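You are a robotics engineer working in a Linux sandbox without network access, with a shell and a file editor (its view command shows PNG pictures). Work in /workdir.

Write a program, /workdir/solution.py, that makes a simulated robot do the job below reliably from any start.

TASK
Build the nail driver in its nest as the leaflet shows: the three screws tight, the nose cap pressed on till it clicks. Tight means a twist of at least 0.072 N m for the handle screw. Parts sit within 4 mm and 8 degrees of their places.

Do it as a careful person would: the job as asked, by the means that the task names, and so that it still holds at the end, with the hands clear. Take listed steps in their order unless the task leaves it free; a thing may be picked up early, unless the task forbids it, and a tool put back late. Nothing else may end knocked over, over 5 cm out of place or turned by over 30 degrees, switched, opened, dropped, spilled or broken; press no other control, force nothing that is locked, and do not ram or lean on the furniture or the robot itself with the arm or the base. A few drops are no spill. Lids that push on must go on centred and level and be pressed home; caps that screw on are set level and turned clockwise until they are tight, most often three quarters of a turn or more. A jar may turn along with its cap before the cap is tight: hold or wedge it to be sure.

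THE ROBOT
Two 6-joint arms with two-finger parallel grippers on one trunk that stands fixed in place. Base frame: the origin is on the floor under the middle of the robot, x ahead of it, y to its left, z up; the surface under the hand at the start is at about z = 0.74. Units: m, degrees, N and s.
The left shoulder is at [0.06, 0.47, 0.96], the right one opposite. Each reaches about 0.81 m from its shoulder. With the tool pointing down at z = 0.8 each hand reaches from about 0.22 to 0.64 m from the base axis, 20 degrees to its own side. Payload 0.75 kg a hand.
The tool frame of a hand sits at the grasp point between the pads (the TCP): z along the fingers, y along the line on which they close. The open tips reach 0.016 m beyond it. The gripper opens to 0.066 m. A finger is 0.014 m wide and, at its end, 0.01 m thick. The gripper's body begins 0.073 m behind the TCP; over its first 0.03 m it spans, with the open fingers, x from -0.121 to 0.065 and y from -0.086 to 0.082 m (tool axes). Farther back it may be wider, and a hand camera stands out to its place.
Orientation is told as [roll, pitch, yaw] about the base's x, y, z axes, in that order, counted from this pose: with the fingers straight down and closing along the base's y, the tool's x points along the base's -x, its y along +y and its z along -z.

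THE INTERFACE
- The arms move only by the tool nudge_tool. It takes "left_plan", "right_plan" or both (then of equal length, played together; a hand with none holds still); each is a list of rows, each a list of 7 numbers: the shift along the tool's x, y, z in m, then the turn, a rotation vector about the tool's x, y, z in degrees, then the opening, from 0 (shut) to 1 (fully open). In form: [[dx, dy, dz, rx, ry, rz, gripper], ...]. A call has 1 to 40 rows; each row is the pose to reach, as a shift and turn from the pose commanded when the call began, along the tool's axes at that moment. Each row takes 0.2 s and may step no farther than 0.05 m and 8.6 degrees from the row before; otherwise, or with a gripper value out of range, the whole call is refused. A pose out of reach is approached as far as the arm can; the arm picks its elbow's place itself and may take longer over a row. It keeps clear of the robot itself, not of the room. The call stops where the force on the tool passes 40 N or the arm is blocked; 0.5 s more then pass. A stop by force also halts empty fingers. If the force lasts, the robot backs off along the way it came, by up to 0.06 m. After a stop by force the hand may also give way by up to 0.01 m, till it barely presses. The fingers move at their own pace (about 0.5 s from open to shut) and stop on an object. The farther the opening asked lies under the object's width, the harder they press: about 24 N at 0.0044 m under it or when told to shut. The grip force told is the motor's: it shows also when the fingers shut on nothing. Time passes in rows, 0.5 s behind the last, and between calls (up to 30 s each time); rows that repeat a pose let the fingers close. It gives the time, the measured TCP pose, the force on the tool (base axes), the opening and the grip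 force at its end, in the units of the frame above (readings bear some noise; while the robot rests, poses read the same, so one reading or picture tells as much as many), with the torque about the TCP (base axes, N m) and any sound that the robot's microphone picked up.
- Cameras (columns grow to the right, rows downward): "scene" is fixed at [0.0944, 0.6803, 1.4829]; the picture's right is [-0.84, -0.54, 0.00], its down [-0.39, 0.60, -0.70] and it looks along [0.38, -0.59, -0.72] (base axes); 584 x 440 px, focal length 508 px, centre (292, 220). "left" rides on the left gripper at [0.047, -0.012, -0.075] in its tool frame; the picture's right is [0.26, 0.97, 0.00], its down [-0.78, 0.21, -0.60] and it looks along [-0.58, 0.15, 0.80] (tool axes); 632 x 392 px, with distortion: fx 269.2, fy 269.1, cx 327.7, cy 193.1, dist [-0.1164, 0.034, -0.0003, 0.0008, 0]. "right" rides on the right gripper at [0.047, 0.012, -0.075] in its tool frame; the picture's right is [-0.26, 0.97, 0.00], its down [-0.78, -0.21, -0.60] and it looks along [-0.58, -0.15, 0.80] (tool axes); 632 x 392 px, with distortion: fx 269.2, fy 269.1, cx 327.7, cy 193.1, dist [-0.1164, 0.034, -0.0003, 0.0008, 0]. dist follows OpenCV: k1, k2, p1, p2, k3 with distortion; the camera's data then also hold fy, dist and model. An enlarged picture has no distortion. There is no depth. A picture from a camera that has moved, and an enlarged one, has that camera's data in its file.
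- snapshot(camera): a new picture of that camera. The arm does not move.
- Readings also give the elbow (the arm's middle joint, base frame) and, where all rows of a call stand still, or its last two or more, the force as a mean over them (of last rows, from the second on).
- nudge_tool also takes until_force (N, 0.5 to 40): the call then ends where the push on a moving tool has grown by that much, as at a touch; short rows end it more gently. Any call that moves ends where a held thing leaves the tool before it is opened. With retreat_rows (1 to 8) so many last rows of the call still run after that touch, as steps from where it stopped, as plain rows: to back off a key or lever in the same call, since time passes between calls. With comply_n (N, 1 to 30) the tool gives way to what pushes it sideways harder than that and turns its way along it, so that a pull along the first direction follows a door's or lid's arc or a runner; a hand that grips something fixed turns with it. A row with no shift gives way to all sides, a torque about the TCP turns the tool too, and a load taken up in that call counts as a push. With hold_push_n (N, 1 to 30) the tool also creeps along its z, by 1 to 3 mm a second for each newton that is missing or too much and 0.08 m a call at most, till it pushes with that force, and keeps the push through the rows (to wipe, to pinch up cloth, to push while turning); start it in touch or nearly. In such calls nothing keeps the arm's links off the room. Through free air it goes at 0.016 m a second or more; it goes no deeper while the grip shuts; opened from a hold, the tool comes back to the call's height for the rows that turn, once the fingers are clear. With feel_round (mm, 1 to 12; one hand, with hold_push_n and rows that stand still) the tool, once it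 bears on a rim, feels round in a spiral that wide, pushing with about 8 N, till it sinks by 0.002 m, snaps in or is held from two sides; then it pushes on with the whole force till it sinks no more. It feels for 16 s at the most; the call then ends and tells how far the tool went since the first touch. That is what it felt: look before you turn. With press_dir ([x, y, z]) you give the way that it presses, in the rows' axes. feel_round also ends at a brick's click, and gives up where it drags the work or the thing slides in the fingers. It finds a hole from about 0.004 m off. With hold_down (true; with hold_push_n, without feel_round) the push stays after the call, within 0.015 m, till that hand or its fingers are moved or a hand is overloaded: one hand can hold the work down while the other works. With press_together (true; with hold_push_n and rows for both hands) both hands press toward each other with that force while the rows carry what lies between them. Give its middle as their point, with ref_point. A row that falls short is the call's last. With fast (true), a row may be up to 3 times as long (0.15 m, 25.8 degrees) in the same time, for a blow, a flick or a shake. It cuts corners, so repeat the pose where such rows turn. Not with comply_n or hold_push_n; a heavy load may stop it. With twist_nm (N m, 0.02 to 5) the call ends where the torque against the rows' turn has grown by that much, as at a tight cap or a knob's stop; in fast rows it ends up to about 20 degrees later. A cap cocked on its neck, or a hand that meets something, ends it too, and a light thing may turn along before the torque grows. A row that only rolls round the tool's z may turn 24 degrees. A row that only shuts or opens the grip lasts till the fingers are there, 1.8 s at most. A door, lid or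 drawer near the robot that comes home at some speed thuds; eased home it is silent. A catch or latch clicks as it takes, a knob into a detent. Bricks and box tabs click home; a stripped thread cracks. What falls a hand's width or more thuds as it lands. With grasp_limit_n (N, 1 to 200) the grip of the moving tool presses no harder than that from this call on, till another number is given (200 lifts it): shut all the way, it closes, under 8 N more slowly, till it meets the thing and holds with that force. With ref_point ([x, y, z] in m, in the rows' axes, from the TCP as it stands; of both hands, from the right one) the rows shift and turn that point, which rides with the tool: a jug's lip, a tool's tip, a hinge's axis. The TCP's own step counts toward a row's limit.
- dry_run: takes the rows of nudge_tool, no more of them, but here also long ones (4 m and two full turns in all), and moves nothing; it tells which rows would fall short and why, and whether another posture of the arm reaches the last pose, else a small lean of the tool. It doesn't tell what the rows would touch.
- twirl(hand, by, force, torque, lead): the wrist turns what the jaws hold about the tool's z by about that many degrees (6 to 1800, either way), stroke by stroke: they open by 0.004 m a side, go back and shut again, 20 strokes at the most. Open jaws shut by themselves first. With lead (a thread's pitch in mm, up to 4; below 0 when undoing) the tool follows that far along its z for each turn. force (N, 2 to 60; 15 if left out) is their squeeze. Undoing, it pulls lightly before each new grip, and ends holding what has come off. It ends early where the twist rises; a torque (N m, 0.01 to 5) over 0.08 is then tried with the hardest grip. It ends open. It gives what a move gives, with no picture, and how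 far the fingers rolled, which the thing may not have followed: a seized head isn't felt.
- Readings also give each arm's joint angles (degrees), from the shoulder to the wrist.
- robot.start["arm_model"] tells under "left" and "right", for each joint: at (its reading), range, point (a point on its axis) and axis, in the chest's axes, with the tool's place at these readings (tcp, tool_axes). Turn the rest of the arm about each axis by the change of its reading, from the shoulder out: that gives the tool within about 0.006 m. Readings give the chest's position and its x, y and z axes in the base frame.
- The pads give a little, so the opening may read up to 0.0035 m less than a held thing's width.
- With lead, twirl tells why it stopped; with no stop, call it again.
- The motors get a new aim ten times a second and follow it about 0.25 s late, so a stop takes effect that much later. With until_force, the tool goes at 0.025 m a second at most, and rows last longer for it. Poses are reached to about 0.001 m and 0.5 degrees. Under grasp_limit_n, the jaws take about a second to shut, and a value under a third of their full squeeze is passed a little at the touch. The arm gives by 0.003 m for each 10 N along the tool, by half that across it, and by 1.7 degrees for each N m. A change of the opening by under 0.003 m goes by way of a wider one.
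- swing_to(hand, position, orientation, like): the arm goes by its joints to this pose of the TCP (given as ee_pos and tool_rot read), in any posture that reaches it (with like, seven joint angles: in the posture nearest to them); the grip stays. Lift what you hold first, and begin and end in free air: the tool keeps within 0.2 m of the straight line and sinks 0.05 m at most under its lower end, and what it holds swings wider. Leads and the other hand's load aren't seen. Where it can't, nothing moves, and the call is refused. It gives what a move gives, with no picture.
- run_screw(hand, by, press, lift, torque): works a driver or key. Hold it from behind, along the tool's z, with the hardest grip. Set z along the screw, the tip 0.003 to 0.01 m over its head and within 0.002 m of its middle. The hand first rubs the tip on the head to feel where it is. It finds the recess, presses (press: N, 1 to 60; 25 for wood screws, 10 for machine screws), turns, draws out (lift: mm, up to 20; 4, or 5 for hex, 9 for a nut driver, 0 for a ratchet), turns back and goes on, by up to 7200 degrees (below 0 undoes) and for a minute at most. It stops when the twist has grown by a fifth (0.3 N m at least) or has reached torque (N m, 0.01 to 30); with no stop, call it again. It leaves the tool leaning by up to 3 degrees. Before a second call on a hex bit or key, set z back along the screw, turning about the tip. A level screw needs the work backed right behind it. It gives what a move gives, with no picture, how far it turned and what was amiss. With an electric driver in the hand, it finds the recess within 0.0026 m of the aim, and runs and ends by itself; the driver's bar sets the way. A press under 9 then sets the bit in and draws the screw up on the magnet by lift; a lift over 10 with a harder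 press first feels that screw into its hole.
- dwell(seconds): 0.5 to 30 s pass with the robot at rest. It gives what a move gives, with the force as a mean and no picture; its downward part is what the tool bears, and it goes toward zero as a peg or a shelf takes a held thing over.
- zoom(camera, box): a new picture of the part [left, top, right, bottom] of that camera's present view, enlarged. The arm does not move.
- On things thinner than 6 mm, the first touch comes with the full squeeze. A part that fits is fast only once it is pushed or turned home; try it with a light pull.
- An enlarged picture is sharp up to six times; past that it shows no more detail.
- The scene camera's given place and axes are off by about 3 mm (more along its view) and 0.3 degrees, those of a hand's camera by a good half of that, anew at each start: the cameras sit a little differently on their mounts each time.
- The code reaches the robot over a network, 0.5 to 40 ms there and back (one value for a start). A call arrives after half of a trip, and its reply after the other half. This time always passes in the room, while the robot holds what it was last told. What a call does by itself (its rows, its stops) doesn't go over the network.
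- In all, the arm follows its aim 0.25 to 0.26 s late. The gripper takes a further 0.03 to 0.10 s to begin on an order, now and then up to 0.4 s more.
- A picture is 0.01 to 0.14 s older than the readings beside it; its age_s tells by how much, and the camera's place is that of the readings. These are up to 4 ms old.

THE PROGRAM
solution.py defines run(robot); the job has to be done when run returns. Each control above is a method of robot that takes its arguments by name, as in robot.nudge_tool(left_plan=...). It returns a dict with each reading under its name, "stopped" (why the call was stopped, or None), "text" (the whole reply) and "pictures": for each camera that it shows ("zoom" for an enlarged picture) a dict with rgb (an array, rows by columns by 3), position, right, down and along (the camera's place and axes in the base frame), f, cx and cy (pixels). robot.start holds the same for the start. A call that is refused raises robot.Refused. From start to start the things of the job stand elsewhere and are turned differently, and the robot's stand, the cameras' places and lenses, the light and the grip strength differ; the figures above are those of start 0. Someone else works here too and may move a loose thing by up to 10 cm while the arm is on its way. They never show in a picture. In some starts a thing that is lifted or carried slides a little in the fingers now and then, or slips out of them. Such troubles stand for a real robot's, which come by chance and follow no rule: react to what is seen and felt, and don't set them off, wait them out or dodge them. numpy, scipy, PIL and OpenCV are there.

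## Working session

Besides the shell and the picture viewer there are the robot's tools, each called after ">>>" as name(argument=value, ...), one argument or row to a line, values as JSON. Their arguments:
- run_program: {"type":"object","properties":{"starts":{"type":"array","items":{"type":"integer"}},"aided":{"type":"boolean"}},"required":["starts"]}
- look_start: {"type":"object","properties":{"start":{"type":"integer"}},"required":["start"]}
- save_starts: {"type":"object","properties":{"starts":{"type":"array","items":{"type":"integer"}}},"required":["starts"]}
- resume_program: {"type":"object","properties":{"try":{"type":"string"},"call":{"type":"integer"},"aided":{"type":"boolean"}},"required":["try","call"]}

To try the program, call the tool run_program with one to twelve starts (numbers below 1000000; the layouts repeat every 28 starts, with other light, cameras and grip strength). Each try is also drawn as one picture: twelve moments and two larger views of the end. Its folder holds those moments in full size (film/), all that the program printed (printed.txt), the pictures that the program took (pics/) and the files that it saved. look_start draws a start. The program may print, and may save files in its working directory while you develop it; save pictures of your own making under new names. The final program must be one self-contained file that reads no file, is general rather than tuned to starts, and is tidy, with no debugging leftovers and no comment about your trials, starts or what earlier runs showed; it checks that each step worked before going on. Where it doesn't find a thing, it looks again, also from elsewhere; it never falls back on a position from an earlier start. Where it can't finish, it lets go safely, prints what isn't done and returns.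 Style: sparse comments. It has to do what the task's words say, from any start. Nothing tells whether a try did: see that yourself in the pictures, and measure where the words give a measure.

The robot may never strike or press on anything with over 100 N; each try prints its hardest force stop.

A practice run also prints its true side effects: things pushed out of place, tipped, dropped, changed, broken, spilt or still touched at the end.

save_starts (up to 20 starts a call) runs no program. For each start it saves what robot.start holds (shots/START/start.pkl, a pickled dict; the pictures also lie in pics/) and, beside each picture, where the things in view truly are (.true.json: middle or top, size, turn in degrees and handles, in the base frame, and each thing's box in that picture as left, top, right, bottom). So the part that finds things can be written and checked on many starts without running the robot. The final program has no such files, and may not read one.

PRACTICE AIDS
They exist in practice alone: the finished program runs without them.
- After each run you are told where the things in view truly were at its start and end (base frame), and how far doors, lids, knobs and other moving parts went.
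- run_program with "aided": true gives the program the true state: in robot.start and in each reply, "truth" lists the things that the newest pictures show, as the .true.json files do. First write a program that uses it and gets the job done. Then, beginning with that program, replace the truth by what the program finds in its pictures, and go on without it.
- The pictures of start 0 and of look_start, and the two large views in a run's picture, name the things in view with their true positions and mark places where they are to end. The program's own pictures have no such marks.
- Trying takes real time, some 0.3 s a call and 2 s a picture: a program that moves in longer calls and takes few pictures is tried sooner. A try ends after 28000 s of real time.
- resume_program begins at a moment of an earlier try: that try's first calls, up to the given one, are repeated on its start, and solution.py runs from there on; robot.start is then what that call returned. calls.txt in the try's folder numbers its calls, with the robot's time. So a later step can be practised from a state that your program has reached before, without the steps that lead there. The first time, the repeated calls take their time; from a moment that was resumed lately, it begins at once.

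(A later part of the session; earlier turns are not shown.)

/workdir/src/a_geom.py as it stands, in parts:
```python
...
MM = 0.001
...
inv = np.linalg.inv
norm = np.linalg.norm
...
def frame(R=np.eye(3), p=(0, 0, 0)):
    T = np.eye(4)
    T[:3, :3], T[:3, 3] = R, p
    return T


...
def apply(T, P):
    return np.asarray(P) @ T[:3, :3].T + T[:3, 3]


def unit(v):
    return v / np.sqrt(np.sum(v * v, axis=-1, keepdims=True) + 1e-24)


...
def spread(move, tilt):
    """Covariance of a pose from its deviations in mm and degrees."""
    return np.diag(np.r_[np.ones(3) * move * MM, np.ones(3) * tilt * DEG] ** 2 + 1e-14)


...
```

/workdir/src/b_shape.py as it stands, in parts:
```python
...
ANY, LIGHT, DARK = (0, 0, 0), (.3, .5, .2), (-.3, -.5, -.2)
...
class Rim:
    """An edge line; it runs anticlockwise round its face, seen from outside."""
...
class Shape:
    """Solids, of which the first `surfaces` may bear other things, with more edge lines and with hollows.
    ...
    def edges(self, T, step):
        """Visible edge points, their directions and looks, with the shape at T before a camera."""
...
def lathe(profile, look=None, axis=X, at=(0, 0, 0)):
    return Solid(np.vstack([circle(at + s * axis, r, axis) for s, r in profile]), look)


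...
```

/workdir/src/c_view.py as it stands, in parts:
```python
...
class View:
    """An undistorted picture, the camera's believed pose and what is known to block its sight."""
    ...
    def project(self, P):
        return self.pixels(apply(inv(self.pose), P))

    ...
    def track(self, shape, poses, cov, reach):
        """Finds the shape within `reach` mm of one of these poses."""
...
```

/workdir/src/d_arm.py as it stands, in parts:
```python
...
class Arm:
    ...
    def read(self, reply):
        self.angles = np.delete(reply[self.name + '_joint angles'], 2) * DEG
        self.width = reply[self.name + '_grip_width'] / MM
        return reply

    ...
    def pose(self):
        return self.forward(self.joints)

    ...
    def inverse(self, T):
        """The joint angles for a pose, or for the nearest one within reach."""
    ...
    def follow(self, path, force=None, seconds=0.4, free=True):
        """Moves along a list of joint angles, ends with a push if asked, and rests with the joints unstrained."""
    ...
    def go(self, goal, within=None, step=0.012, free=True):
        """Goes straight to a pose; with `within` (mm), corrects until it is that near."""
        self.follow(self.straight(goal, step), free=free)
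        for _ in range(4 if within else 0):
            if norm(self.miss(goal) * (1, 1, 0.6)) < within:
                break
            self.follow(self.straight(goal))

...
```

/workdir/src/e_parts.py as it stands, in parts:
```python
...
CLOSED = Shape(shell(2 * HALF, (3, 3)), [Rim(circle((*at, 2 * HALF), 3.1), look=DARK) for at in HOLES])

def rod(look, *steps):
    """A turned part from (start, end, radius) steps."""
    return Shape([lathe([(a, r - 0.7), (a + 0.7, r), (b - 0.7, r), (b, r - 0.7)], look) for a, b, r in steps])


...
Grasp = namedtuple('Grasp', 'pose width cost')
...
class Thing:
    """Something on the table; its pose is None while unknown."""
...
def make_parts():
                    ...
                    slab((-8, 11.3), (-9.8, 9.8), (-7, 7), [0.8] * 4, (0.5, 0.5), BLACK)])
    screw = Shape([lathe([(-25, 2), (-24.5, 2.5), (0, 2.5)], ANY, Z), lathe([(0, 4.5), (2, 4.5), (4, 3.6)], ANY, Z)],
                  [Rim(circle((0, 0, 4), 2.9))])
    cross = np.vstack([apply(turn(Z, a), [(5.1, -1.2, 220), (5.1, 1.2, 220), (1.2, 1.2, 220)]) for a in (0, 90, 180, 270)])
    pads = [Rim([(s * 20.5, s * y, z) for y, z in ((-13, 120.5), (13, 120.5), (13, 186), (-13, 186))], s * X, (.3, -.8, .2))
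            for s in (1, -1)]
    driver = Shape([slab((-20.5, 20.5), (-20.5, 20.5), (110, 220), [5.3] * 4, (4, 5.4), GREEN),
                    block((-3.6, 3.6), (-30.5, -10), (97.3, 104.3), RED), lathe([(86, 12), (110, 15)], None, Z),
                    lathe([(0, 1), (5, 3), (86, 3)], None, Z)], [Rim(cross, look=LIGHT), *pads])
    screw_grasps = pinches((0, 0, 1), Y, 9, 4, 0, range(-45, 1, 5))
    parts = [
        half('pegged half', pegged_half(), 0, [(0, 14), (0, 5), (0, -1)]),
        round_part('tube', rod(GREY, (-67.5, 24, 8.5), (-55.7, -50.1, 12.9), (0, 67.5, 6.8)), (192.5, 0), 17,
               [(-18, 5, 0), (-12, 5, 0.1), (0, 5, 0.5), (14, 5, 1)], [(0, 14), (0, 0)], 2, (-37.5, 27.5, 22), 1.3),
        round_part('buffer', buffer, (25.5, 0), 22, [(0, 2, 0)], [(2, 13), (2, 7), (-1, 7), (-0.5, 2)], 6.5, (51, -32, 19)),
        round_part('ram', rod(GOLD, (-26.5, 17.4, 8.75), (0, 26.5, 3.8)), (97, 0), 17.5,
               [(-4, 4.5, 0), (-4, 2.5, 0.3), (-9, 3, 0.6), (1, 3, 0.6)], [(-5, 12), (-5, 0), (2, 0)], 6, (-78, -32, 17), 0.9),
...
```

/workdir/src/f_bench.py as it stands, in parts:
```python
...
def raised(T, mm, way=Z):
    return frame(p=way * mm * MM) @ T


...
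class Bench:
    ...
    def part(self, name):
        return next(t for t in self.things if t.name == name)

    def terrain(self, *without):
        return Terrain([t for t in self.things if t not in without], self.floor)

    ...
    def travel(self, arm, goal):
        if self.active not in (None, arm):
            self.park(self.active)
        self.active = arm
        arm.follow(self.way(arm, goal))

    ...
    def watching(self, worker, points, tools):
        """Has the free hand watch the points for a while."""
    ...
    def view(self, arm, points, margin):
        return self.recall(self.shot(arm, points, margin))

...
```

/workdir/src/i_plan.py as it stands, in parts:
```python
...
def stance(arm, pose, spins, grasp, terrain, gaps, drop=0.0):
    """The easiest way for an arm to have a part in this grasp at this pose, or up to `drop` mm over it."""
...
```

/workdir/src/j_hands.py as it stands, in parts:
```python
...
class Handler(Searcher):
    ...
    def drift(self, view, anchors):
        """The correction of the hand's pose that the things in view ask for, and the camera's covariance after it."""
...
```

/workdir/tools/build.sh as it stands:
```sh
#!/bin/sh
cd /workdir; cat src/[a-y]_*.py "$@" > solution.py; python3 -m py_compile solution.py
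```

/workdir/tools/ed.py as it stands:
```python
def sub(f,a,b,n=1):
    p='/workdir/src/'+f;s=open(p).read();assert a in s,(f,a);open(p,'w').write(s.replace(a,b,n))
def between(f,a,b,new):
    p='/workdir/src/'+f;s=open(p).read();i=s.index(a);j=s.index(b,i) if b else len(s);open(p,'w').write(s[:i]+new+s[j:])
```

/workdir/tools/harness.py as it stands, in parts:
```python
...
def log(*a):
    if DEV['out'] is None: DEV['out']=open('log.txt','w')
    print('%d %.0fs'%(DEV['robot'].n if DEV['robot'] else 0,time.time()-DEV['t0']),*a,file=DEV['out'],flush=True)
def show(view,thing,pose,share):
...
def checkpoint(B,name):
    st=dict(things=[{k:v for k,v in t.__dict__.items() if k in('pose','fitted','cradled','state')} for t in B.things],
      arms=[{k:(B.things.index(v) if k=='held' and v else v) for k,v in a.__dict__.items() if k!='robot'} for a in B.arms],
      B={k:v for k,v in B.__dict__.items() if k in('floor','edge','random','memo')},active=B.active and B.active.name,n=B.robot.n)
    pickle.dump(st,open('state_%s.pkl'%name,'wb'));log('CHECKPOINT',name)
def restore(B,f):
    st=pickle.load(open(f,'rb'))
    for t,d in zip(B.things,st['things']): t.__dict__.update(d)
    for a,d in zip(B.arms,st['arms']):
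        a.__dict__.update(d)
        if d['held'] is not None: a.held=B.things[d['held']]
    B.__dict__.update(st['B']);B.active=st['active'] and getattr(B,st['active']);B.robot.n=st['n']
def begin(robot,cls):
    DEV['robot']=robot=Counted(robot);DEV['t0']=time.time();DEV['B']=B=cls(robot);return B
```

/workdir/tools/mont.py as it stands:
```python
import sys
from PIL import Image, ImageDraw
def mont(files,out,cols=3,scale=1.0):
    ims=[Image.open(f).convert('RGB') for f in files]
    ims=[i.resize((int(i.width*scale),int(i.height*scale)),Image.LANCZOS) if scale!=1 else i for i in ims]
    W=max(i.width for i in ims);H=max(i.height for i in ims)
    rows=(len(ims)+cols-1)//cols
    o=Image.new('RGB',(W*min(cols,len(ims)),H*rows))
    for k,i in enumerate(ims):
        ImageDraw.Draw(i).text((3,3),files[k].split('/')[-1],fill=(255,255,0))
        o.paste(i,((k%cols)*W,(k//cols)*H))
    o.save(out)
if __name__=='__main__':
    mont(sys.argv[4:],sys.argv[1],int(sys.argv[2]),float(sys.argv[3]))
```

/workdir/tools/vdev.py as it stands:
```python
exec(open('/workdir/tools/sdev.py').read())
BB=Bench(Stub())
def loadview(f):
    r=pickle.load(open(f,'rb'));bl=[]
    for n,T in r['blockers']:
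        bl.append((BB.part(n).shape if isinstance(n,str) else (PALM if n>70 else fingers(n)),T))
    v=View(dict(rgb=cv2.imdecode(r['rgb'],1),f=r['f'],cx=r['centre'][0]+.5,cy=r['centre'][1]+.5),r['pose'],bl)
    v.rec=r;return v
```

```bash
cd /workdir; cut -c1-250 runs/023_start3/log.txt; python3 tools/mont.py /tmp/m.png 3 0.85 runs/023_start3/v0*.png
```

```text
577 1s PLAN right 18.777777777777775 [[ 0.42  0.    0.91  0.43]
 [ 0.   -1.    0.   -0.37]
 [ 0.91  0.   -0.42  0.89]
 [ 0.    0.    0.    1.  ]] [array([  28.75,    5.7 ,  150.69, -142.11,   45.12,  -15.75]), array([ 66.53,  42.22,  71.65, -77.39,  46.76, -79.96]), array([ 62.25,  22.62, 107.52, -96.44,  41.88, -56.95]), array([ 53.41,  23.55, 105.89, 130.81,  20.1
579 6s sight driver 0.82 [ 0.27 -1.03  0.6   0.17  0.09  0.16]
583 11s pick miss [ 0.18 -0.21 -1.16] width 41.9
585 14s lifted [0.97] [ 1.2   0.02 -0.42  0.15  0.54  0.  ]
585 14s [([0.439, -0.371, 0.985], 0, -90.0), ([0.438, -0.372, 0.881], None, None)] None
587 16s CHECKPOINT driver
591 23s Traceback (most recent call last):
  File "solution.py", line 1577, in run
    v=B.view(a,pts,m);B.drift(v,[B.nest,half]);show(v,part,arm.pose@arm.hold,0)
  File "solution.py", line 990, in view
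    return self.recall(self.shot(arm, points, margin))
                       ~~~~~~~~~^^^^^^^^^^^^^^^^^^^^^
  File "solution.py", line 975, in shot
    camera = arm.pose @ arm.mount
             ^^^^^^^^
AttributeError: 'NoneType' object has no attribute 'pose'
```

View /tmp/m.png

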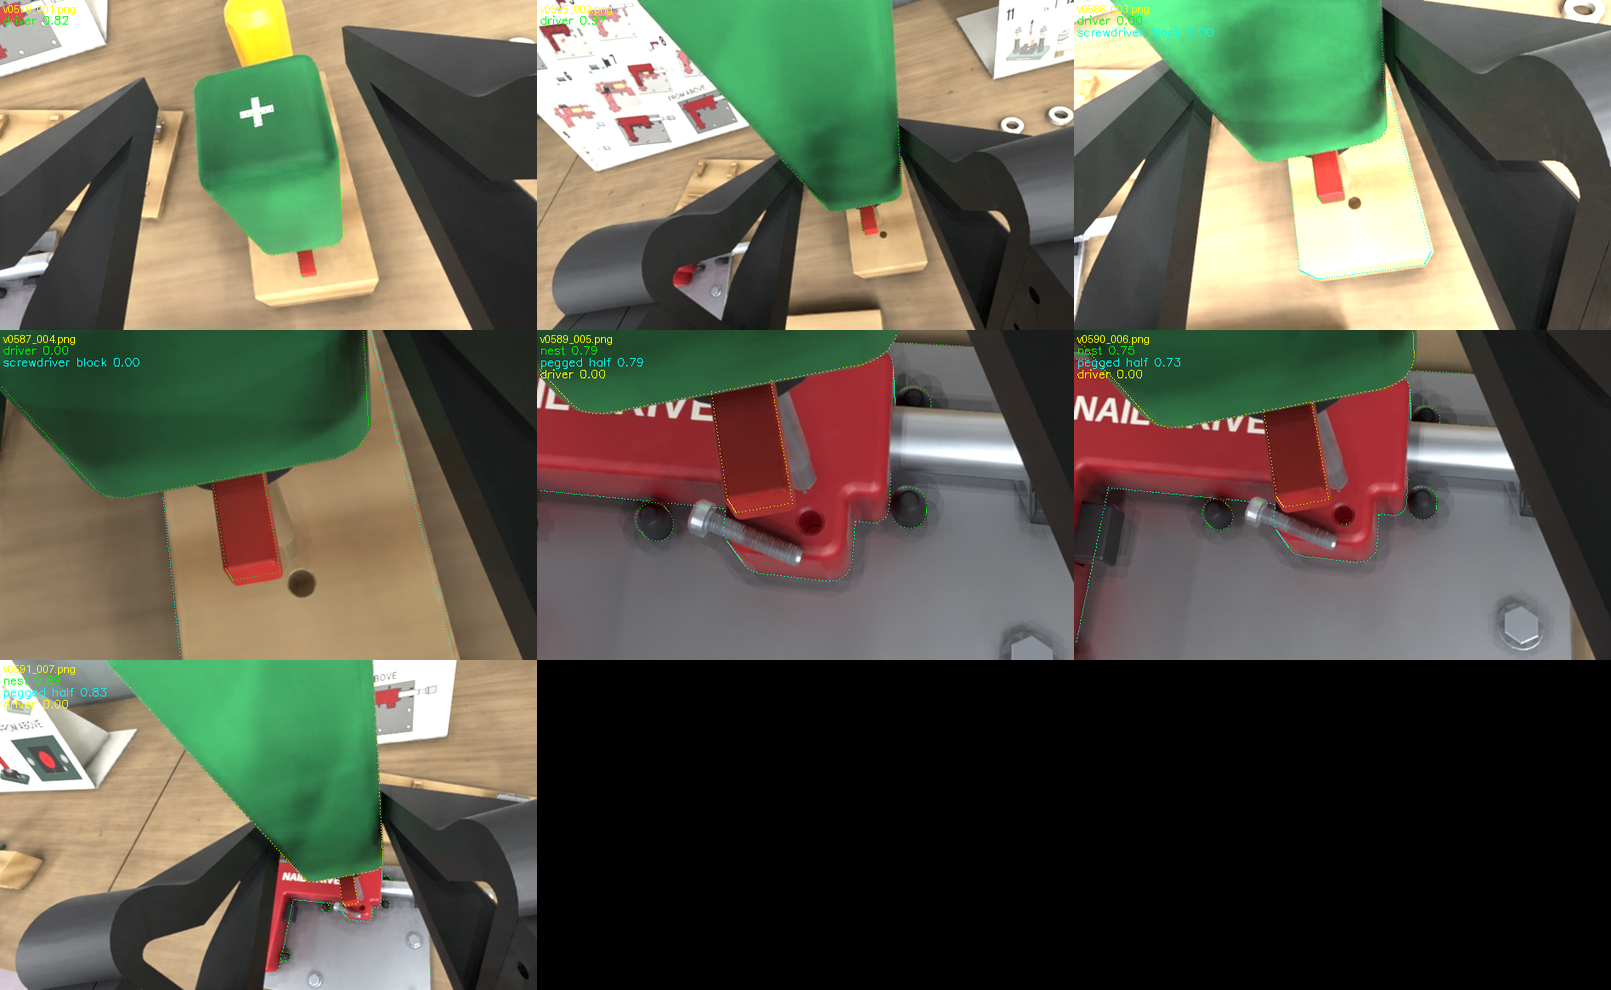

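```bash
cd /workdir; cat > /tmp/x5.py <<'EOF'
def tr(B,name): return [(t['centre'],t.get('tilt'),t.get('yaw')) for t in B.robot.truth if name in t['name']]
def run(robot):
    B=begin(robot,Handler)
    try:
        restore(B,'/workdir/runs/023_start3/state_driver.pkl')
        half=B.parts[0];half.shape=CLOSED;part=B.part('driver');screws=B.parts[8:11];arm=B.right
        goal=raised(screws[1].pose,4)
        st=stance(arm,goal,part.plays,Grasp(inv(arm.hold),41,0),B.terrain(),(3,),1)
        tool=st.tool
        B.travel(arm,raised(tool,60))
        tip=goal[:3,3]
        log('screw',screws[1].pose[:3,3]/MM,tr(B,'screw'))
        with B.watching(arm,tip+np.outer((2,10,20),Z*MM),[raised(tool,20),tool,raised(tool,60)]):
            log(B.watcher and B.watcher.name)
            for h in (60,40,30,22,15,10,6):
                arm.go(raised(tool,h),1.0,0.005)
                for a in (arm,B.watcher):
                    v=B.view(a,tip+np.outer((0,h),Z*MM),22);B.drift(v,[B.nest,half]);show(v,part,arm.pose@arm.hold,h)
                log(h,(arm.pose@arm.hold)[:3,3]/MM,tr(B,'electric'),tr(B,'handle screw'))
                if h==22: checkpoint(B,'over')
    except Exception:
        log(traceback.format_exc())
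EOF
tools/build.sh tools/harness.py /tmp/x5.py
```

```text
(no output)
```

>>> resume_program(
  try="023_start3",
  call=587,
  aided=true,
)

```text
start 3: the program ran to its end; ended at 1017 s after 43 calls; force stops 0; side effects: nd power is still touched; picture: runs/024_start3/film.png
truly, at the start (base frame, m): pegged handle half middle [0.374, 0.23, 0.751], turned -128.0 degrees; collared nail tube middle [0.611, -0.11, 0.762], turned -14.0 degrees; brass ram middle [0.564, -0.056, 0.757], turned -15.0 degrees; ram spring middle [0.545, -0.128, 0.757], turned -15.0 degrees; nylon buffer middle [0.531, -0.181, 0.759], turned -15.0 degrees; release button middle [0.521, 0.062, 0.747], turned -110.0 degrees; button spring middle [0.52, -0.225, 0.752], turned -15.0 degrees; drilled handle half middle [0.588, 0.219, 0.749], turned -161.0 degrees; handle screw middle [0.631, -0.311, 0.754], turned -4.0 degrees; handle screw middle [0.372, -0.297, 0.754], turned 69.0 degrees; handle screw middle [0.391, -0.17, 0.754], turned -54.0 degrees; chrome nose cap middle [0.58, -0.231, 0.759], turned -14.0 degrees; electric cross screwdriver middle [0.437, -0.372, 0.899], turned -90.0 degrees; way bar (green end pushed in: it drives in; red: o middle [0.433, -0.372, 0.848], slid to 0.005 (shut -0.005, open 0.005); cross screwdriver middle [0.527, -0.372, 0.837], turned -90.0 degrees; screw stand middle [0.345, -0.276, 0.751], turned -92.0 degrees
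truly, at the end (base frame, m): pegged handle half middle [0.42, -0.01, 0.757], turned -90.0 degrees; collared nail tube middle [0.463, -0.128, 0.763], turned -179.0 degrees; release button middle [0.423, 0.023, 0.763], turned -90.0 degrees; drilled handle half middle [0.42, -0.01, 0.772], turned -90.0 degrees; handle screw middle [0.456, 0.056, 0.774], turned 47.0 degrees; handle screw middle [0.368, 0.039, 0.774], turned -46.0 degrees; handle screw middle [0.429, -0.052, 0.782], turned 164.0 degrees; chrome nose cap middle [0.582, -0.231, 0.759], turned 164.0 degrees; electric cross screwdriver middle [0.436, -0.066, 0.949], turned -75.0 degrees; way bar (green end pushed in: it drives in; red: o middle [0.43, -0.068, 0.898], slid to 0.005 (shut -0.005, open 0.005); electric cross screwdriver shaft middle [0.435, -0.067, 0.845], turned to -0.1 degrees (shut 0.0, open 360.0); works board middle [0.576, -0.139, 0.749], turned -105.0 degrees; screw stand middle [0.345, -0.276, 0.751], turned -92.0 degrees; cross screwdriver middle [0.526, -0.372, 0.837], turned -90.0 degrees; rusty striker middle [0.442, 0.58, 0.792], turned -90.0 degrees; screwdriver block middle [0.482, -0.372, 0.775], turned -90.0 degrees
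truly, parts that move: way bar (green end pushed in: it drives in; red: o slides from -5 (shut) to 5 (open) mm: 5 at the start, 5 to 5 on the way, 5 at the end; electric cross screwdriver shaft turns from 0 (shut) to 360 (open) degrees: -0.1 at the start, -0.1 to -0.1 on the way, -0.1 at the end; electric cross screwdriver shaft turns from 0 (shut) to 360 (open) degrees: -0.1 at the start, -0.1 to -0.1 on the way, -0.1 at the end; electric cross screwdriver shaft turns from 0 (shut) to 360 (open) degrees: -0.1 at the start, -0.1 to -0.1 on the way, -0.1 at the end; electric cross screwdriver shaft turns from 0 (shut) to 360 (open) degrees: -0.1 at the start, -0.1 to -0.1 on the way, -0.1 at the end; electric cross screwdriver shaft turns from 0 (shut) to 360 (open) degrees: -0.1 at the start, -0.1 to -0.1 on the way, -0.1 at the end; electric cross screwdriver shaft turns from 0 (shut) to 360 (open) degrees: -0.1 at the start, -0.1 to -0.1 on the way, -0.1 at the end; electric cross screwdriver shaft turns from 0 (shut) to 360 (open) degrees: -0.1 at the start, -0.1 to -0.1 on the way, -0.1 at the end
```

```bash
cd /workdir; cut -c1-290 runs/024_start3/log.txt; python3 tools/mont.py /tmp/m.png 4 0.63 runs/024_start3/v0*.png
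```

```text
588 9s screw [436.01 -64.4  784.8 ] []
589 17s left
596 33s 60 [436.13 -64.01 850.87] [([0.435, -0.065, 1.002], 1, -75.0), ([0.434, -0.067, 0.898], None, None)] [([0.456, 0.056, 0.774], 0, 47.0), ([0.368, 0.039, 0.774], 0, -46.0), ([0.429, -0.052, 0.782], 90, 164.0)]
603 45s 40 [435.07 -66.65 827.81] [([0.434, -0.066, 0.979], 2, -75.0), ([0.433, -0.069, 0.876], None, None)] [([0.456, 0.056, 0.774], 0, 47.0), ([0.368, 0.039, 0.774], 0, -46.0), ([0.429, -0.052, 0.782], 90, 164.0)]
610 55s 30 [434.83 -65.25 818.72] [([0.434, -0.067, 0.97], 1, -75.0), ([0.433, -0.069, 0.866], None, None)] [([0.456, 0.056, 0.774], 0, 47.0), ([0.368, 0.039, 0.774], 0, -46.0), ([0.429, -0.052, 0.782], 90, 164.0)]
616 63s 22 [435.88 -64.92 810.7 ] [([0.435, -0.066, 0.963], 1, -75.0), ([0.434, -0.068, 0.859], None, None)] [([0.456, 0.056, 0.774], 0, 47.0), ([0.368, 0.039, 0.774], 0, -46.0), ([0.429, -0.052, 0.782], 90, 164.0)]
616 63s CHECKPOINT over
620 69s 15 [435.82 -65.37 803.67] [([0.435, -0.067, 0.955], 1, -75.0), ([0.434, -0.069, 0.851], None, None)] [([0.456, 0.056, 0.774], 0, 47.0), ([0.368, 0.039, 0.774], 0, -46.0), ([0.429, -0.052, 0.782], 90, 164.0)]
626 78s 10 [435.91 -64.8  799.74] [([0.435, -0.066, 0.951], 1, -75.0), ([0.434, -0.067, 0.847], None, None)] [([0.456, 0.056, 0.774], 0, 47.0), ([0.368, 0.039, 0.774], 0, -46.0), ([0.429, -0.052, 0.782], 90, 164.0)]
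629 81s 6 [436.09 -64.35 795.96] [([0.435, -0.066, 0.947], 1, -75.0), ([0.434, -0.068, 0.843], None, None)] [([0.456, 0.056, 0.774], 0, 47.0), ([0.368, 0.039, 0.774], 0, -46.0), ([0.429, -0.052, 0.782], 90, 164.0)]
```

View /tmp/m.png

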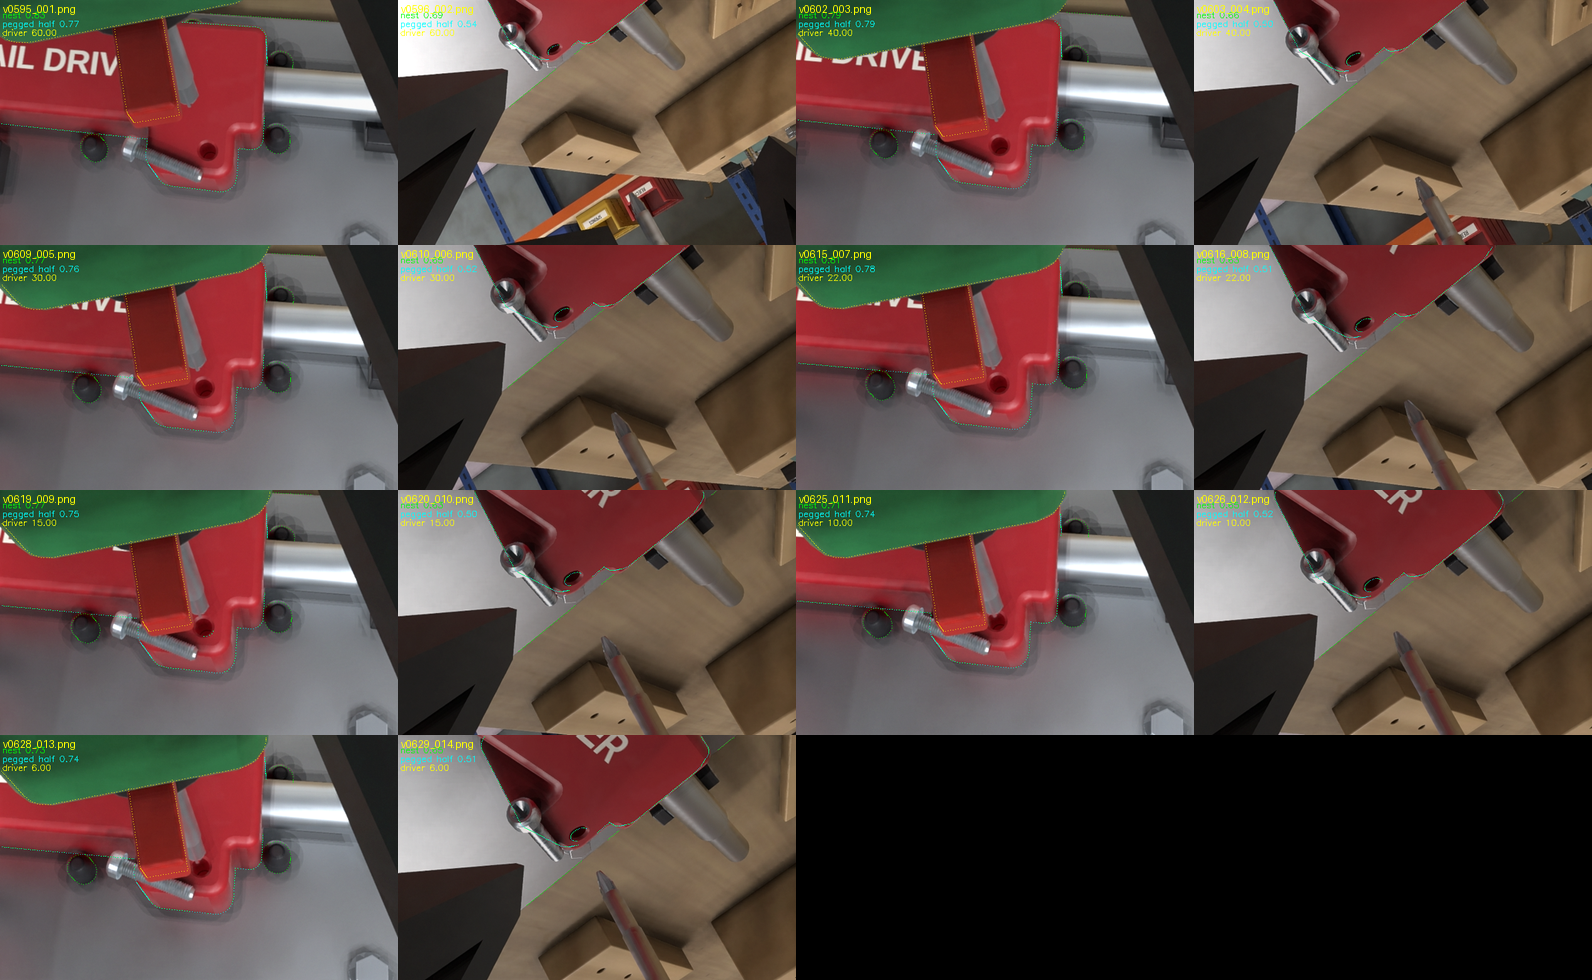

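```bash
cd /workdir; cat > /tmp/x6.py <<'EOF'
def tr(B,name): return [(t['centre'],t.get('tilt'),t.get('yaw')) for t in B.robot.truth if name in t['name']]
def run(robot):
    B=begin(robot,Handler)
    for c in ('scene','right'):
        B.robot.snapshot(camera=c);log(tr(B,'handle screw'))
EOF
tools/build.sh tools/harness.py /tmp/x6.py
```

```text
(no output)
```

>>> resume_program(
  try="022_start3",
  call=577,
  aided=true,
)

```text
start 3: the program ran to its end; ended at 932 s after 2 calls; force stops 0; side effects: none; picture: runs/025_start3/film.png
truly, at the start (base frame, m): pegged handle half middle [0.374, 0.23, 0.751], turned -128.0 degrees; collared nail tube middle [0.611, -0.11, 0.762], turned -14.0 degrees; brass ram middle [0.564, -0.056, 0.757], turned -15.0 degrees; ram spring middle [0.545, -0.128, 0.757], turned -15.0 degrees; nylon buffer middle [0.531, -0.181, 0.759], turned -15.0 degrees; release button middle [0.521, 0.062, 0.747], turned -110.0 degrees; button spring middle [0.52, -0.225, 0.752], turned -15.0 degrees; drilled handle half middle [0.588, 0.219, 0.749], turned -161.0 degrees; handle screw middle [0.631, -0.311, 0.754], turned -4.0 degrees; handle screw middle [0.372, -0.297, 0.754], turned 69.0 degrees; handle screw middle [0.391, -0.17, 0.754], turned -54.0 degrees; chrome nose cap middle [0.58, -0.231, 0.759], turned -14.0 degrees; electric cross screwdriver middle [0.437, -0.372, 0.899], turned -90.0 degrees; way bar (green end pushed in: it drives in; red: o middle [0.433, -0.372, 0.848], slid to 0.005 (shut -0.005, open 0.005); cross screwdriver middle [0.527, -0.372, 0.837], turned -90.0 degrees; screw stand middle [0.345, -0.276, 0.751], turned -92.0 degrees
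truly, at the end (base frame, m): pegged handle half middle [0.42, -0.01, 0.757], turned -90.0 degrees; collared nail tube middle [0.463, -0.128, 0.763], turned -179.0 degrees; release button middle [0.423, 0.023, 0.763], turned -90.0 degrees; drilled handle half middle [0.42, -0.01, 0.772], turned -90.0 degrees; handle screw middle [0.456, 0.056, 0.774], turned 47.0 degrees; handle screw middle [0.368, 0.039, 0.774], turned -46.0 degrees; handle screw middle [0.429, -0.052, 0.782], turned 164.0 degrees; chrome nose cap middle [0.582, -0.231, 0.759], turned 164.0 degrees; works board middle [0.576, -0.139, 0.749], turned -105.0 degrees; screw stand middle [0.345, -0.276, 0.751], turned -92.0 degrees; rusty striker middle [0.442, 0.58, 0.792], turned -90.0 degrees; striker stand middle [0.442, 0.58, 0.76], turned -90.0 degrees; way bar (green end pushed in: it drives in; red: o middle [0.433, -0.372, 0.848], slid to 0.005 (shut -0.005, open 0.005); electric cross screwdriver middle [0.437, -0.372, 0.899], turned -90.0 degrees; leaflet middle [0.811, 0.043, 0.873], turned -87.0 degrees; screwdriver block middle [0.483, -0.372, 0.775], turned -90.0 degrees
truly, parts that move: way bar (green end pushed in: it drives in; red: o slides from -5 (shut) to 5 (open) mm: 5 at the start, 5 to 5 on the way, 5 at the end
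```

```bash
cd /workdir; cut -c1-290 runs/025_start3/log.txt; diff <(head -577 runs/022_start3/calls.txt) <(head -577 runs/025_start3/calls.txt) | head -10;  diff <(head -577 runs/022_start3/calls.txt) <(head -577 runs/025_start3/calls.txt) | wc -l; tail -4 runs/025_start3/calls.txt
```

```text
1 2s [([0.456, 0.056, 0.774], 0, 47.0), ([0.368, 0.039, 0.774], 0, -46.0), ([0.429, -0.052, 0.782], 90, 164.0)]
2 3s [([0.456, 0.056, 0.774], 0, 47.0), ([0.368, 0.039, 0.774], 0, -46.0), ([0.429, -0.052, 0.782], 90, 164.0)]
577c577
< 577 930.4 s nudge_tool
---
> 577 931.3 s nudge_tool
4
576 925.1 s zoom
577 931.3 s nudge_tool
578 932.0 s snapshot
579 932.0 s snapshot
```

```bash
cd /workdir
cat > /tmp/a.py <<'EOF'
exec(open('/workdir/tools/vdev.py').read())
d=BB.part('driver')
bit=Shape([lathe([(0, 0.6), (5, 3), (86, 3)], ANY, Z)])
ims=[]
for f in sorted(glob.glob('runs/024_start3/v0*.pkl'))[-4:]:
    v=loadview(f);T=v.rec['fits'][-1][1]
    v.blockers=[b for b in v.blockers if b[0] is not d.shape]
    c=v.project(T[:3,3]);r=70
    M=np.array([[200/r,0,200-c[0]*200/r],[0,200/r,200-c[1]*200/r]])
    im=cv2.warpAffine(np.clip(v.rgb*1.5,0,255).astype(np.uint8),M,(400,400),flags=cv2.INTER_CUBIC)
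    for p in v.edges(bit,inv(v.pose)@T,2)[1]:
        q=np.int32(M@np.r_[p,1]+.5)
        if (q>=0).all() and (q<400).all(): im[q[1],q[0]]=(0,255,0)
    ims.append(im);print(v.f,v.f*MM/norm(v.pose[:3,3]-T[:3,3]),unit(T[:3,3]-v.pose[:3,3]))
cv2.imwrite('/tmp/m.png',np.hstack(ims)[...,::-1])
EOF
python3 /tmp/a.py
```

```text
1204.2 5.142621249901021 [ 0.25  0.12 -0.96]
878.3 4.8395114017447565 [-0.28 -0.85 -0.44]
1189.0 5.07770857509742 [ 0.25  0.12 -0.96]
876.3 4.794910194189051 [-0.28 -0.84 -0.46]
```

View /tmp/m.png

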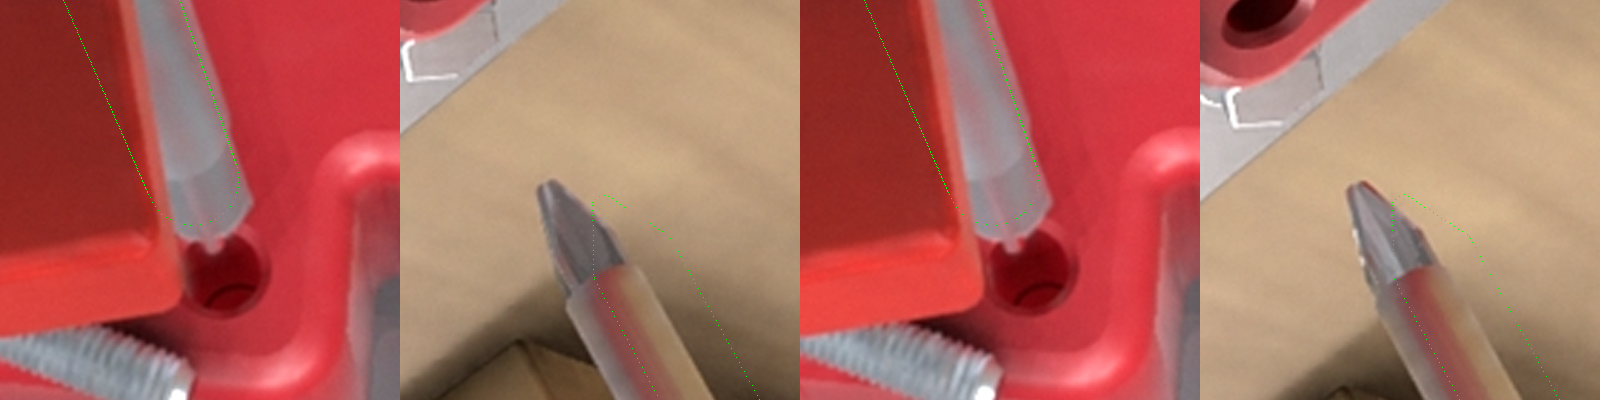

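```bash
cd /workdir; cat > /tmp/e.py <<'EOF'
exec(open('/workdir/tools/ed.py').read())
sub('e_parts.py',"lathe([(0, 1), (5, 3), (86, 3)], None, Z)], [Rim(cross","lathe([(0, 1), (9, 3.1), (86, 3.1)], None, Z)], [Rim(cross")
sub('e_parts.py',"def rod(look","BIT = Shape([lathe([(0, 0.7), (9, 2.8)], ANY, Z), lathe([(9, 3.1), (45, 3.1)], ANY, Z)])\n\n\ndef rod(look")
sub('e_parts.py',"HOLES])\n\n\nBIT","HOLES])\nBIT")
EOF
python3 /tmp/e.py
cat > /tmp/x5.py <<'EOF'
def tr(B,name): return [(t['centre'],t.get('tilt'),t.get('yaw')) for t in B.robot.truth if name in t['name']]
def aim(B,arm,screw,anchors):
    """offset from the bit's tip to the recess, by both cameras"""
    tip=arm.pose@arm.hold;A=np.eye(3)/(3*MM)**2;b=np.zeros(3)
    for a in (arm,B.watcher):
        if a is None: continue
        v=B.view(a,np.array([tip[:3,3],screw.pose[:3,3]]),25)
        d,_=B.drift(v,anchors)
        v.blockers=[x for x in v.blockers if x[0] is not arm.held.shape]+[x for x in View(dict(rgb=v.rgb,f=v.f,cx=v.centre[0]+.5,cy=v.centre[1]+.5),v.pose,[(Shape(arm.held.shape.solids[:3]),tip)]).blockers]
        seen,cov,share=v.track(BIT,[tip],spread(2,0.3),5)
        show(v,Thing('bit',BIT),seen,share)
        head,hc,hs=v.track(screw.shape,[inv(d)@screw.pose],spread(.5,0.5),1.5)
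        show(v,screw,head,hs)
        off=apply(head,4*MM*Z)-seen[:3,3]
        s=unit(seen[:3,3]-v.pose[:3,3]);W=(np.eye(3)-np.outer(s,s))/(0.3*MM)**2
        A+=W;b+=W@(off-(apply(screw.pose,4*MM*Z)-tip[:3,3]))
        log('  aim',a.name,'%.2f %.2f'%(share,hs),off/MM)
    return apply(screw.pose,4*MM*Z)-tip[:3,3]+np.linalg.solve(A,b)
def run(robot):
    B=begin(robot,Handler)
    try:
        restore(B,'/workdir/runs/023_start3/state_driver.pkl')
        half=B.parts[0];half.shape=CLOSED;part=B.part('driver');screws=B.parts[8:11];arm=B.right
        screw=screws[0]
        goal=raised(screw.pose,4)
        st=stance(arm,goal,part.plays,Grasp(inv(arm.hold),41,0),B.terrain(),(3,),1)
        tool=st.tool
        B.travel(arm,raised(tool,20))
        tip=goal[:3,3]
        with B.watching(arm,tip+np.outer((2,10,20),Z*MM),[raised(tool,20),tool,raised(tool,60)]):
            log(B.watcher and B.watcher.name)
            target=raised(tool,5)
            for k in range(4):
                arm.go(target,0.8,0.005)
                off=aim(B,arm,screw,[B.nest,half]);log('off',off/MM)
                target=frame(p=off+4*MM*Z+arm.pose[:3,3]-target[:3,3])@target
                if norm(off[:2])<0.7*MM: break
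            checkpoint(B,'aimed')
            def state(tag,r=None):
                if r: log(tag,r['text'])
                for a in (B.watcher,):
                    v=B.view(a,tip[None],22);show(v,screw,screw.pose,0)
                log(tag,(arm.pose@arm.hold)[:3,3]/MM,[t for t in B.robot.truth if 'shaft' in t['name']],tr(B,'handle screw'))
            state('over')
            arm.go(raised(target,-9),step=0.003,free=False);state('touch')
            for F in (5,10,15,15):
                r=arm.follow([arm.inverse(raised(target,-11))],-F*Z,2.0);state('F%d'%F,r)
            arm.go(raised(target,10));state('up')
    except Exception:
        log(traceback.format_exc())
EOF
tools/build.sh tools/harness.py /tmp/x5.py
```

```text
(no output)
```

>>> resume_program(
  try="023_start3",
  call=587,
  aided=true,
)

```text
start 3: the program ran to its end; ended at 1016 s after 41 calls; force stops 0; side effects: nd power is still touched; picture: runs/026_start3/film.png
truly, at the start (base frame, m): pegged handle half middle [0.374, 0.23, 0.751], turned -128.0 degrees; collared nail tube middle [0.611, -0.11, 0.762], turned -14.0 degrees; brass ram middle [0.564, -0.056, 0.757], turned -15.0 degrees; ram spring middle [0.545, -0.128, 0.757], turned -15.0 degrees; nylon buffer middle [0.531, -0.181, 0.759], turned -15.0 degrees; release button middle [0.521, 0.062, 0.747], turned -110.0 degrees; button spring middle [0.52, -0.225, 0.752], turned -15.0 degrees; drilled handle half middle [0.588, 0.219, 0.749], turned -161.0 degrees; handle screw middle [0.631, -0.311, 0.754], turned -4.0 degrees; handle screw middle [0.372, -0.297, 0.754], turned 69.0 degrees; handle screw middle [0.391, -0.17, 0.754], turned -54.0 degrees; chrome nose cap middle [0.58, -0.231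, 0.759], turned -14.0 degrees; electric cross screwdriver middle [0.437, -0.372, 0.899], turned -90.0 degrees; way bar (green end pushed in: it drives in; red: o middle [0.433, -0.372, 0.848], slid to 0.005 (shut -0.005, open 0.005); cross screwdriver middle [0.527, -0.372, 0.837], turned -90.0 degrees; screw stand middle [0.345, -0.276, 0.751], turned -92.0 degrees
truly, at the end (base frame, m): pegged handle half middle [0.419, -0.01, 0.757], turned -90.0 degrees; collared nail tube middle [0.462, -0.128, 0.763], turned -178.0 degrees; release button middle [0.422, 0.024, 0.763], turned -89.0 degrees; drilled handle half middle [0.419, -0.01, 0.771], turned -90.0 degrees; handle screw middle [0.455, 0.056, 0.769], turned -43.0 degrees; handle screw middle [0.367, 0.039, 0.774], turned -46.0 degrees; handle screw middle [0.429, -0.049, 0.782], turned 165.0 degrees; chrome nose cap middle [0.582, -0.231, 0.759], turned 164.0 degrees; electric cross screwdriver middle [0.458, 0.058, 0.959], turned -75.0 degrees; way bar (green end pushed in: it drives in; red: o middle [0.456, 0.056, 0.908], slid to 0.005 (shut -0.005, open 0.005); electric cross screwdriver shaft middle [0.463, 0.057, 0.855], turned to -5198.1 degrees (shut 0.0, open 360.0); works board middle [0.576, -0.139, 0.749], turned -105.0 degrees; rusty striker middle [0.442, 0.58, 0.792], turned -90.0 degrees; striker stand middle [0.442, 0.58, 0.76], turned -90.0 degrees; leaflet middle [0.811, 0.043, 0.873], turned -87.0 degrees; screw stand middle [0.345, -0.276, 0.751], turned -92.0 degrees
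truly, parts that move: way bar (green end pushed in: it drives in; red: o slides from -5 (shut) to 5 (open) mm: 5 at the start, 5 to 5 on the way, 5 at the end; electric cross screwdriver shaft turns from 0 (shut) to 360 (open) degrees: -0.1 at the start, -0.1 to -0.1 on the way, -0.1 at the end; electric cross screwdriver shaft turns from 0 (shut) to 360 (open) degrees: -0.1 at the start, -0.1 to -0.1 on the way, -0.1 at the end; electric cross screwdriver shaft turns from 0 (shut) to 360 (open) degrees: -0.1 at the start, -0.1 to -0.1 on the way, -0.1 at the end; electric cross screwdriver shaft turns from 0 (shut) to 360 (open) degrees: -0.1 at the start, -0.1 to -0.1 on the way, -0.1 at the end; electric cross screwdriver shaft turns from 0 (shut) to 360 (open) degrees: -0.1 at the start, -0.1 to -0.1 on the way, -0.1 at the end; electric cross screwdriver shaft turns from 0 (shut) to 360 (open) degrees: -0.1 at the start, -0.1 to -0.1 on the way, -0.1 at the end; electric cross screwdriver shaft turns from 0 (shut) to 360 (open) degrees: -0.1 at the start, -0.1 to -0.1 on the way, -0.1 at the end
```

```bash
cd /workdir; cut -c1-420 runs/026_start3/log.txt | grep -v "^left_\|^chest\|^right_elbow\|^right_joint\|^right_tool\|^right_grip\|^right_finger\|^right_ee"; python3 tools/mont.py /tmp/m.png 4 0.63 runs/026_start3/v0*.png
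```

```text
589 14s left
595 25s   aim right 0.46 0.57 [ 0.82 -2.76 -8.65]
596 27s   aim left 0.52 0.75 [-0.43 -2.17 -8.6 ]
596 27s off [ 0.15 -2.5  -8.51]
599 31s   aim right 0.60 0.55 [ 1.81 -0.8  -4.14]
600 32s   aim left 0.59 0.83 [-0.24  0.85 -5.24]
600 32s off [ 0.81 -0.12 -5.24]
606 40s   aim right 0.41 0.45 [ 0.7  -1.59 -3.58]
607 41s   aim left 0.59 0.79 [ 0.38  0.71 -3.51]
607 41s off [ 0.32 -1.22 -4.35]
613 50s   aim right 0.00 0.41 [-2.33  3.82 -3.41]
614 51s   aim left 0.65 0.79 [-1.75  1.38 -4.12]
614 51s off [-1.73  3.52 -3.21]
614 51s CHECKPOINT aimed
615 52s over [458.59  55.53 792.11] [{'name': 'electric cross screwdriver shaft', 'centre': [0.457, 0.052, 0.841], 'moves': 'turns', 'axis': [0.01, 0.02, 1.0], 'pivot': [0.457, 0.051, 0.791], 'now': -0.1, 'shut_open': [0.0, 360.0]}] [([0.456, 0.056, 0.774], 0, 47.0), ([0.368, 0.039, 0.774], 0, -46.0), ([0.429, -0.052, 0.782], 90, 164.0)]
617 58s touch [458.38  60.43 788.45] [{'name': 'electric cross screwdriver shaft', 'centre': [0.457, 0.057, 0.836], 'moves': 'turns', 'axis': [0.0, 0.01, 1.0], 'pivot': [0.456, 0.056, 0.787], 'now': -0.1, 'shut_open': [0.0, 360.0]}] [([0.456, 0.056, 0.774], 0, 47.0), ([0.368, 0.039, 0.774], 0, -46.0), ([0.429, -0.052, 0.782], 90, 164.0)]
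618 73s F5 time: 996.9
right_ft_force: [-1.7, -5.6, -6.0]
right_moment: [0.26, -0.31, 0.13]
right joints allow a turn about the tool's z of: [250.0, -90.0]
619 73s F5 [458.71  59.97 785.78] [{'name': 'electric cross screwdriver shaft', 'centre': [0.456, 0.056, 0.834], 'moves': 'turns', 'axis': [0.0, 0.01, 1.0], 'pivot': [0.456, 0.056, 0.785], 'now': -951.4, 'shut_open': [0.0, 360.0]}] [([0.456, 0.056, 0.772], 0, -175.0), ([0.368, 0.04, 0.774], 0, -47.0), ([0.429, -0.052, 0.782], 90, 164.0)]
620 87s F10 time: 1001.1
right_ft_force: [1.4, 3.1, -5.3]
right_moment: [0.09, -0.36, -0.09]
right joints allow a turn about the tool's z of: [250.0, -90.0]
621 88s F10 [457.94  58.7  781.77] [{'name': 'electric cross screwdriver shaft', 'centre': [0.456, 0.056, 0.83], 'moves': 'turns', 'axis': [0.01, 0.02, 1.0], 'pivot': [0.455, 0.055, 0.781], 'now': -2482.3, 'shut_open': [0.0, 360.0]}] [([0.455, 0.055, 0.769], 0, -31.0), ([0.367, 0.039, 0.774], 0, -47.0), ([0.428, -0.051, 0.782], 90, 165.0)]
622 99s F15 time: 1005.3
right_ft_force: [-7.0, -15.7, -3.5]
right_moment: [0.19, 0.32, 0.26]
right joints allow a turn about the tool's z of: [250.0, -90.0]
623 100s F15 [456.54  58.67 786.28] [{'name': 'electric cross screwdriver shaft', 'centre': [0.458, 0.056, 0.836], 'moves': 'turns', 'axis': [-0.03, 0.0, 1.0], 'pivot': [0.459, 0.056, 0.786], 'now': -3065.9, 'shut_open': [0.0, 360.0]}] [([0.456, 0.056, 0.769], 0, -44.0), ([0.368, 0.041, 0.774], 0, -47.0), ([0.429, -0.049, 0.782], 90, 164.0)]
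624 110s F15 time: 1009.5
right_ft_force: [-1.6, -1.0, -4.6]
right_moment: [0.06, -0.03, 0.02]
right joints allow a turn about the tool's z of: [250.0, -90.0]
625 110s F15 [457.23  57.66 779.08] [{'name': 'electric cross screwdriver shaft', 'centre': [0.46, 0.056, 0.829], 'moves': 'turns', 'axis': [-0.05, 0.02, 1.0], 'pivot': [0.463, 0.055, 0.78], 'now': -5171.3, 'shut_open': [0.0, 360.0]}] [([0.455, 0.056, 0.769], 0, -43.0), ([0.367, 0.039, 0.774], 0, -46.0), ([0.429, -0.049, 0.782], 90, 165.0)]
627 113s up [460.63  58.9  804.73] [{'name': 'electric cross screwdriver shaft', 'centre': [0.463, 0.057, 0.855], 'moves': 'turns', 'axis': [-0.05, 0.01, 1.0], 'pivot': [0.466, 0.056, 0.805], 'now': -5198.1, 'shut_open': [0.0, 360.0]}] [([0.455, 0.056, 0.769], 0, -43.0), ([0.367, 0.039, 0.774], 0, -46.0), ([0.429, -0.049, 0.782], 90, 165.0)]
```

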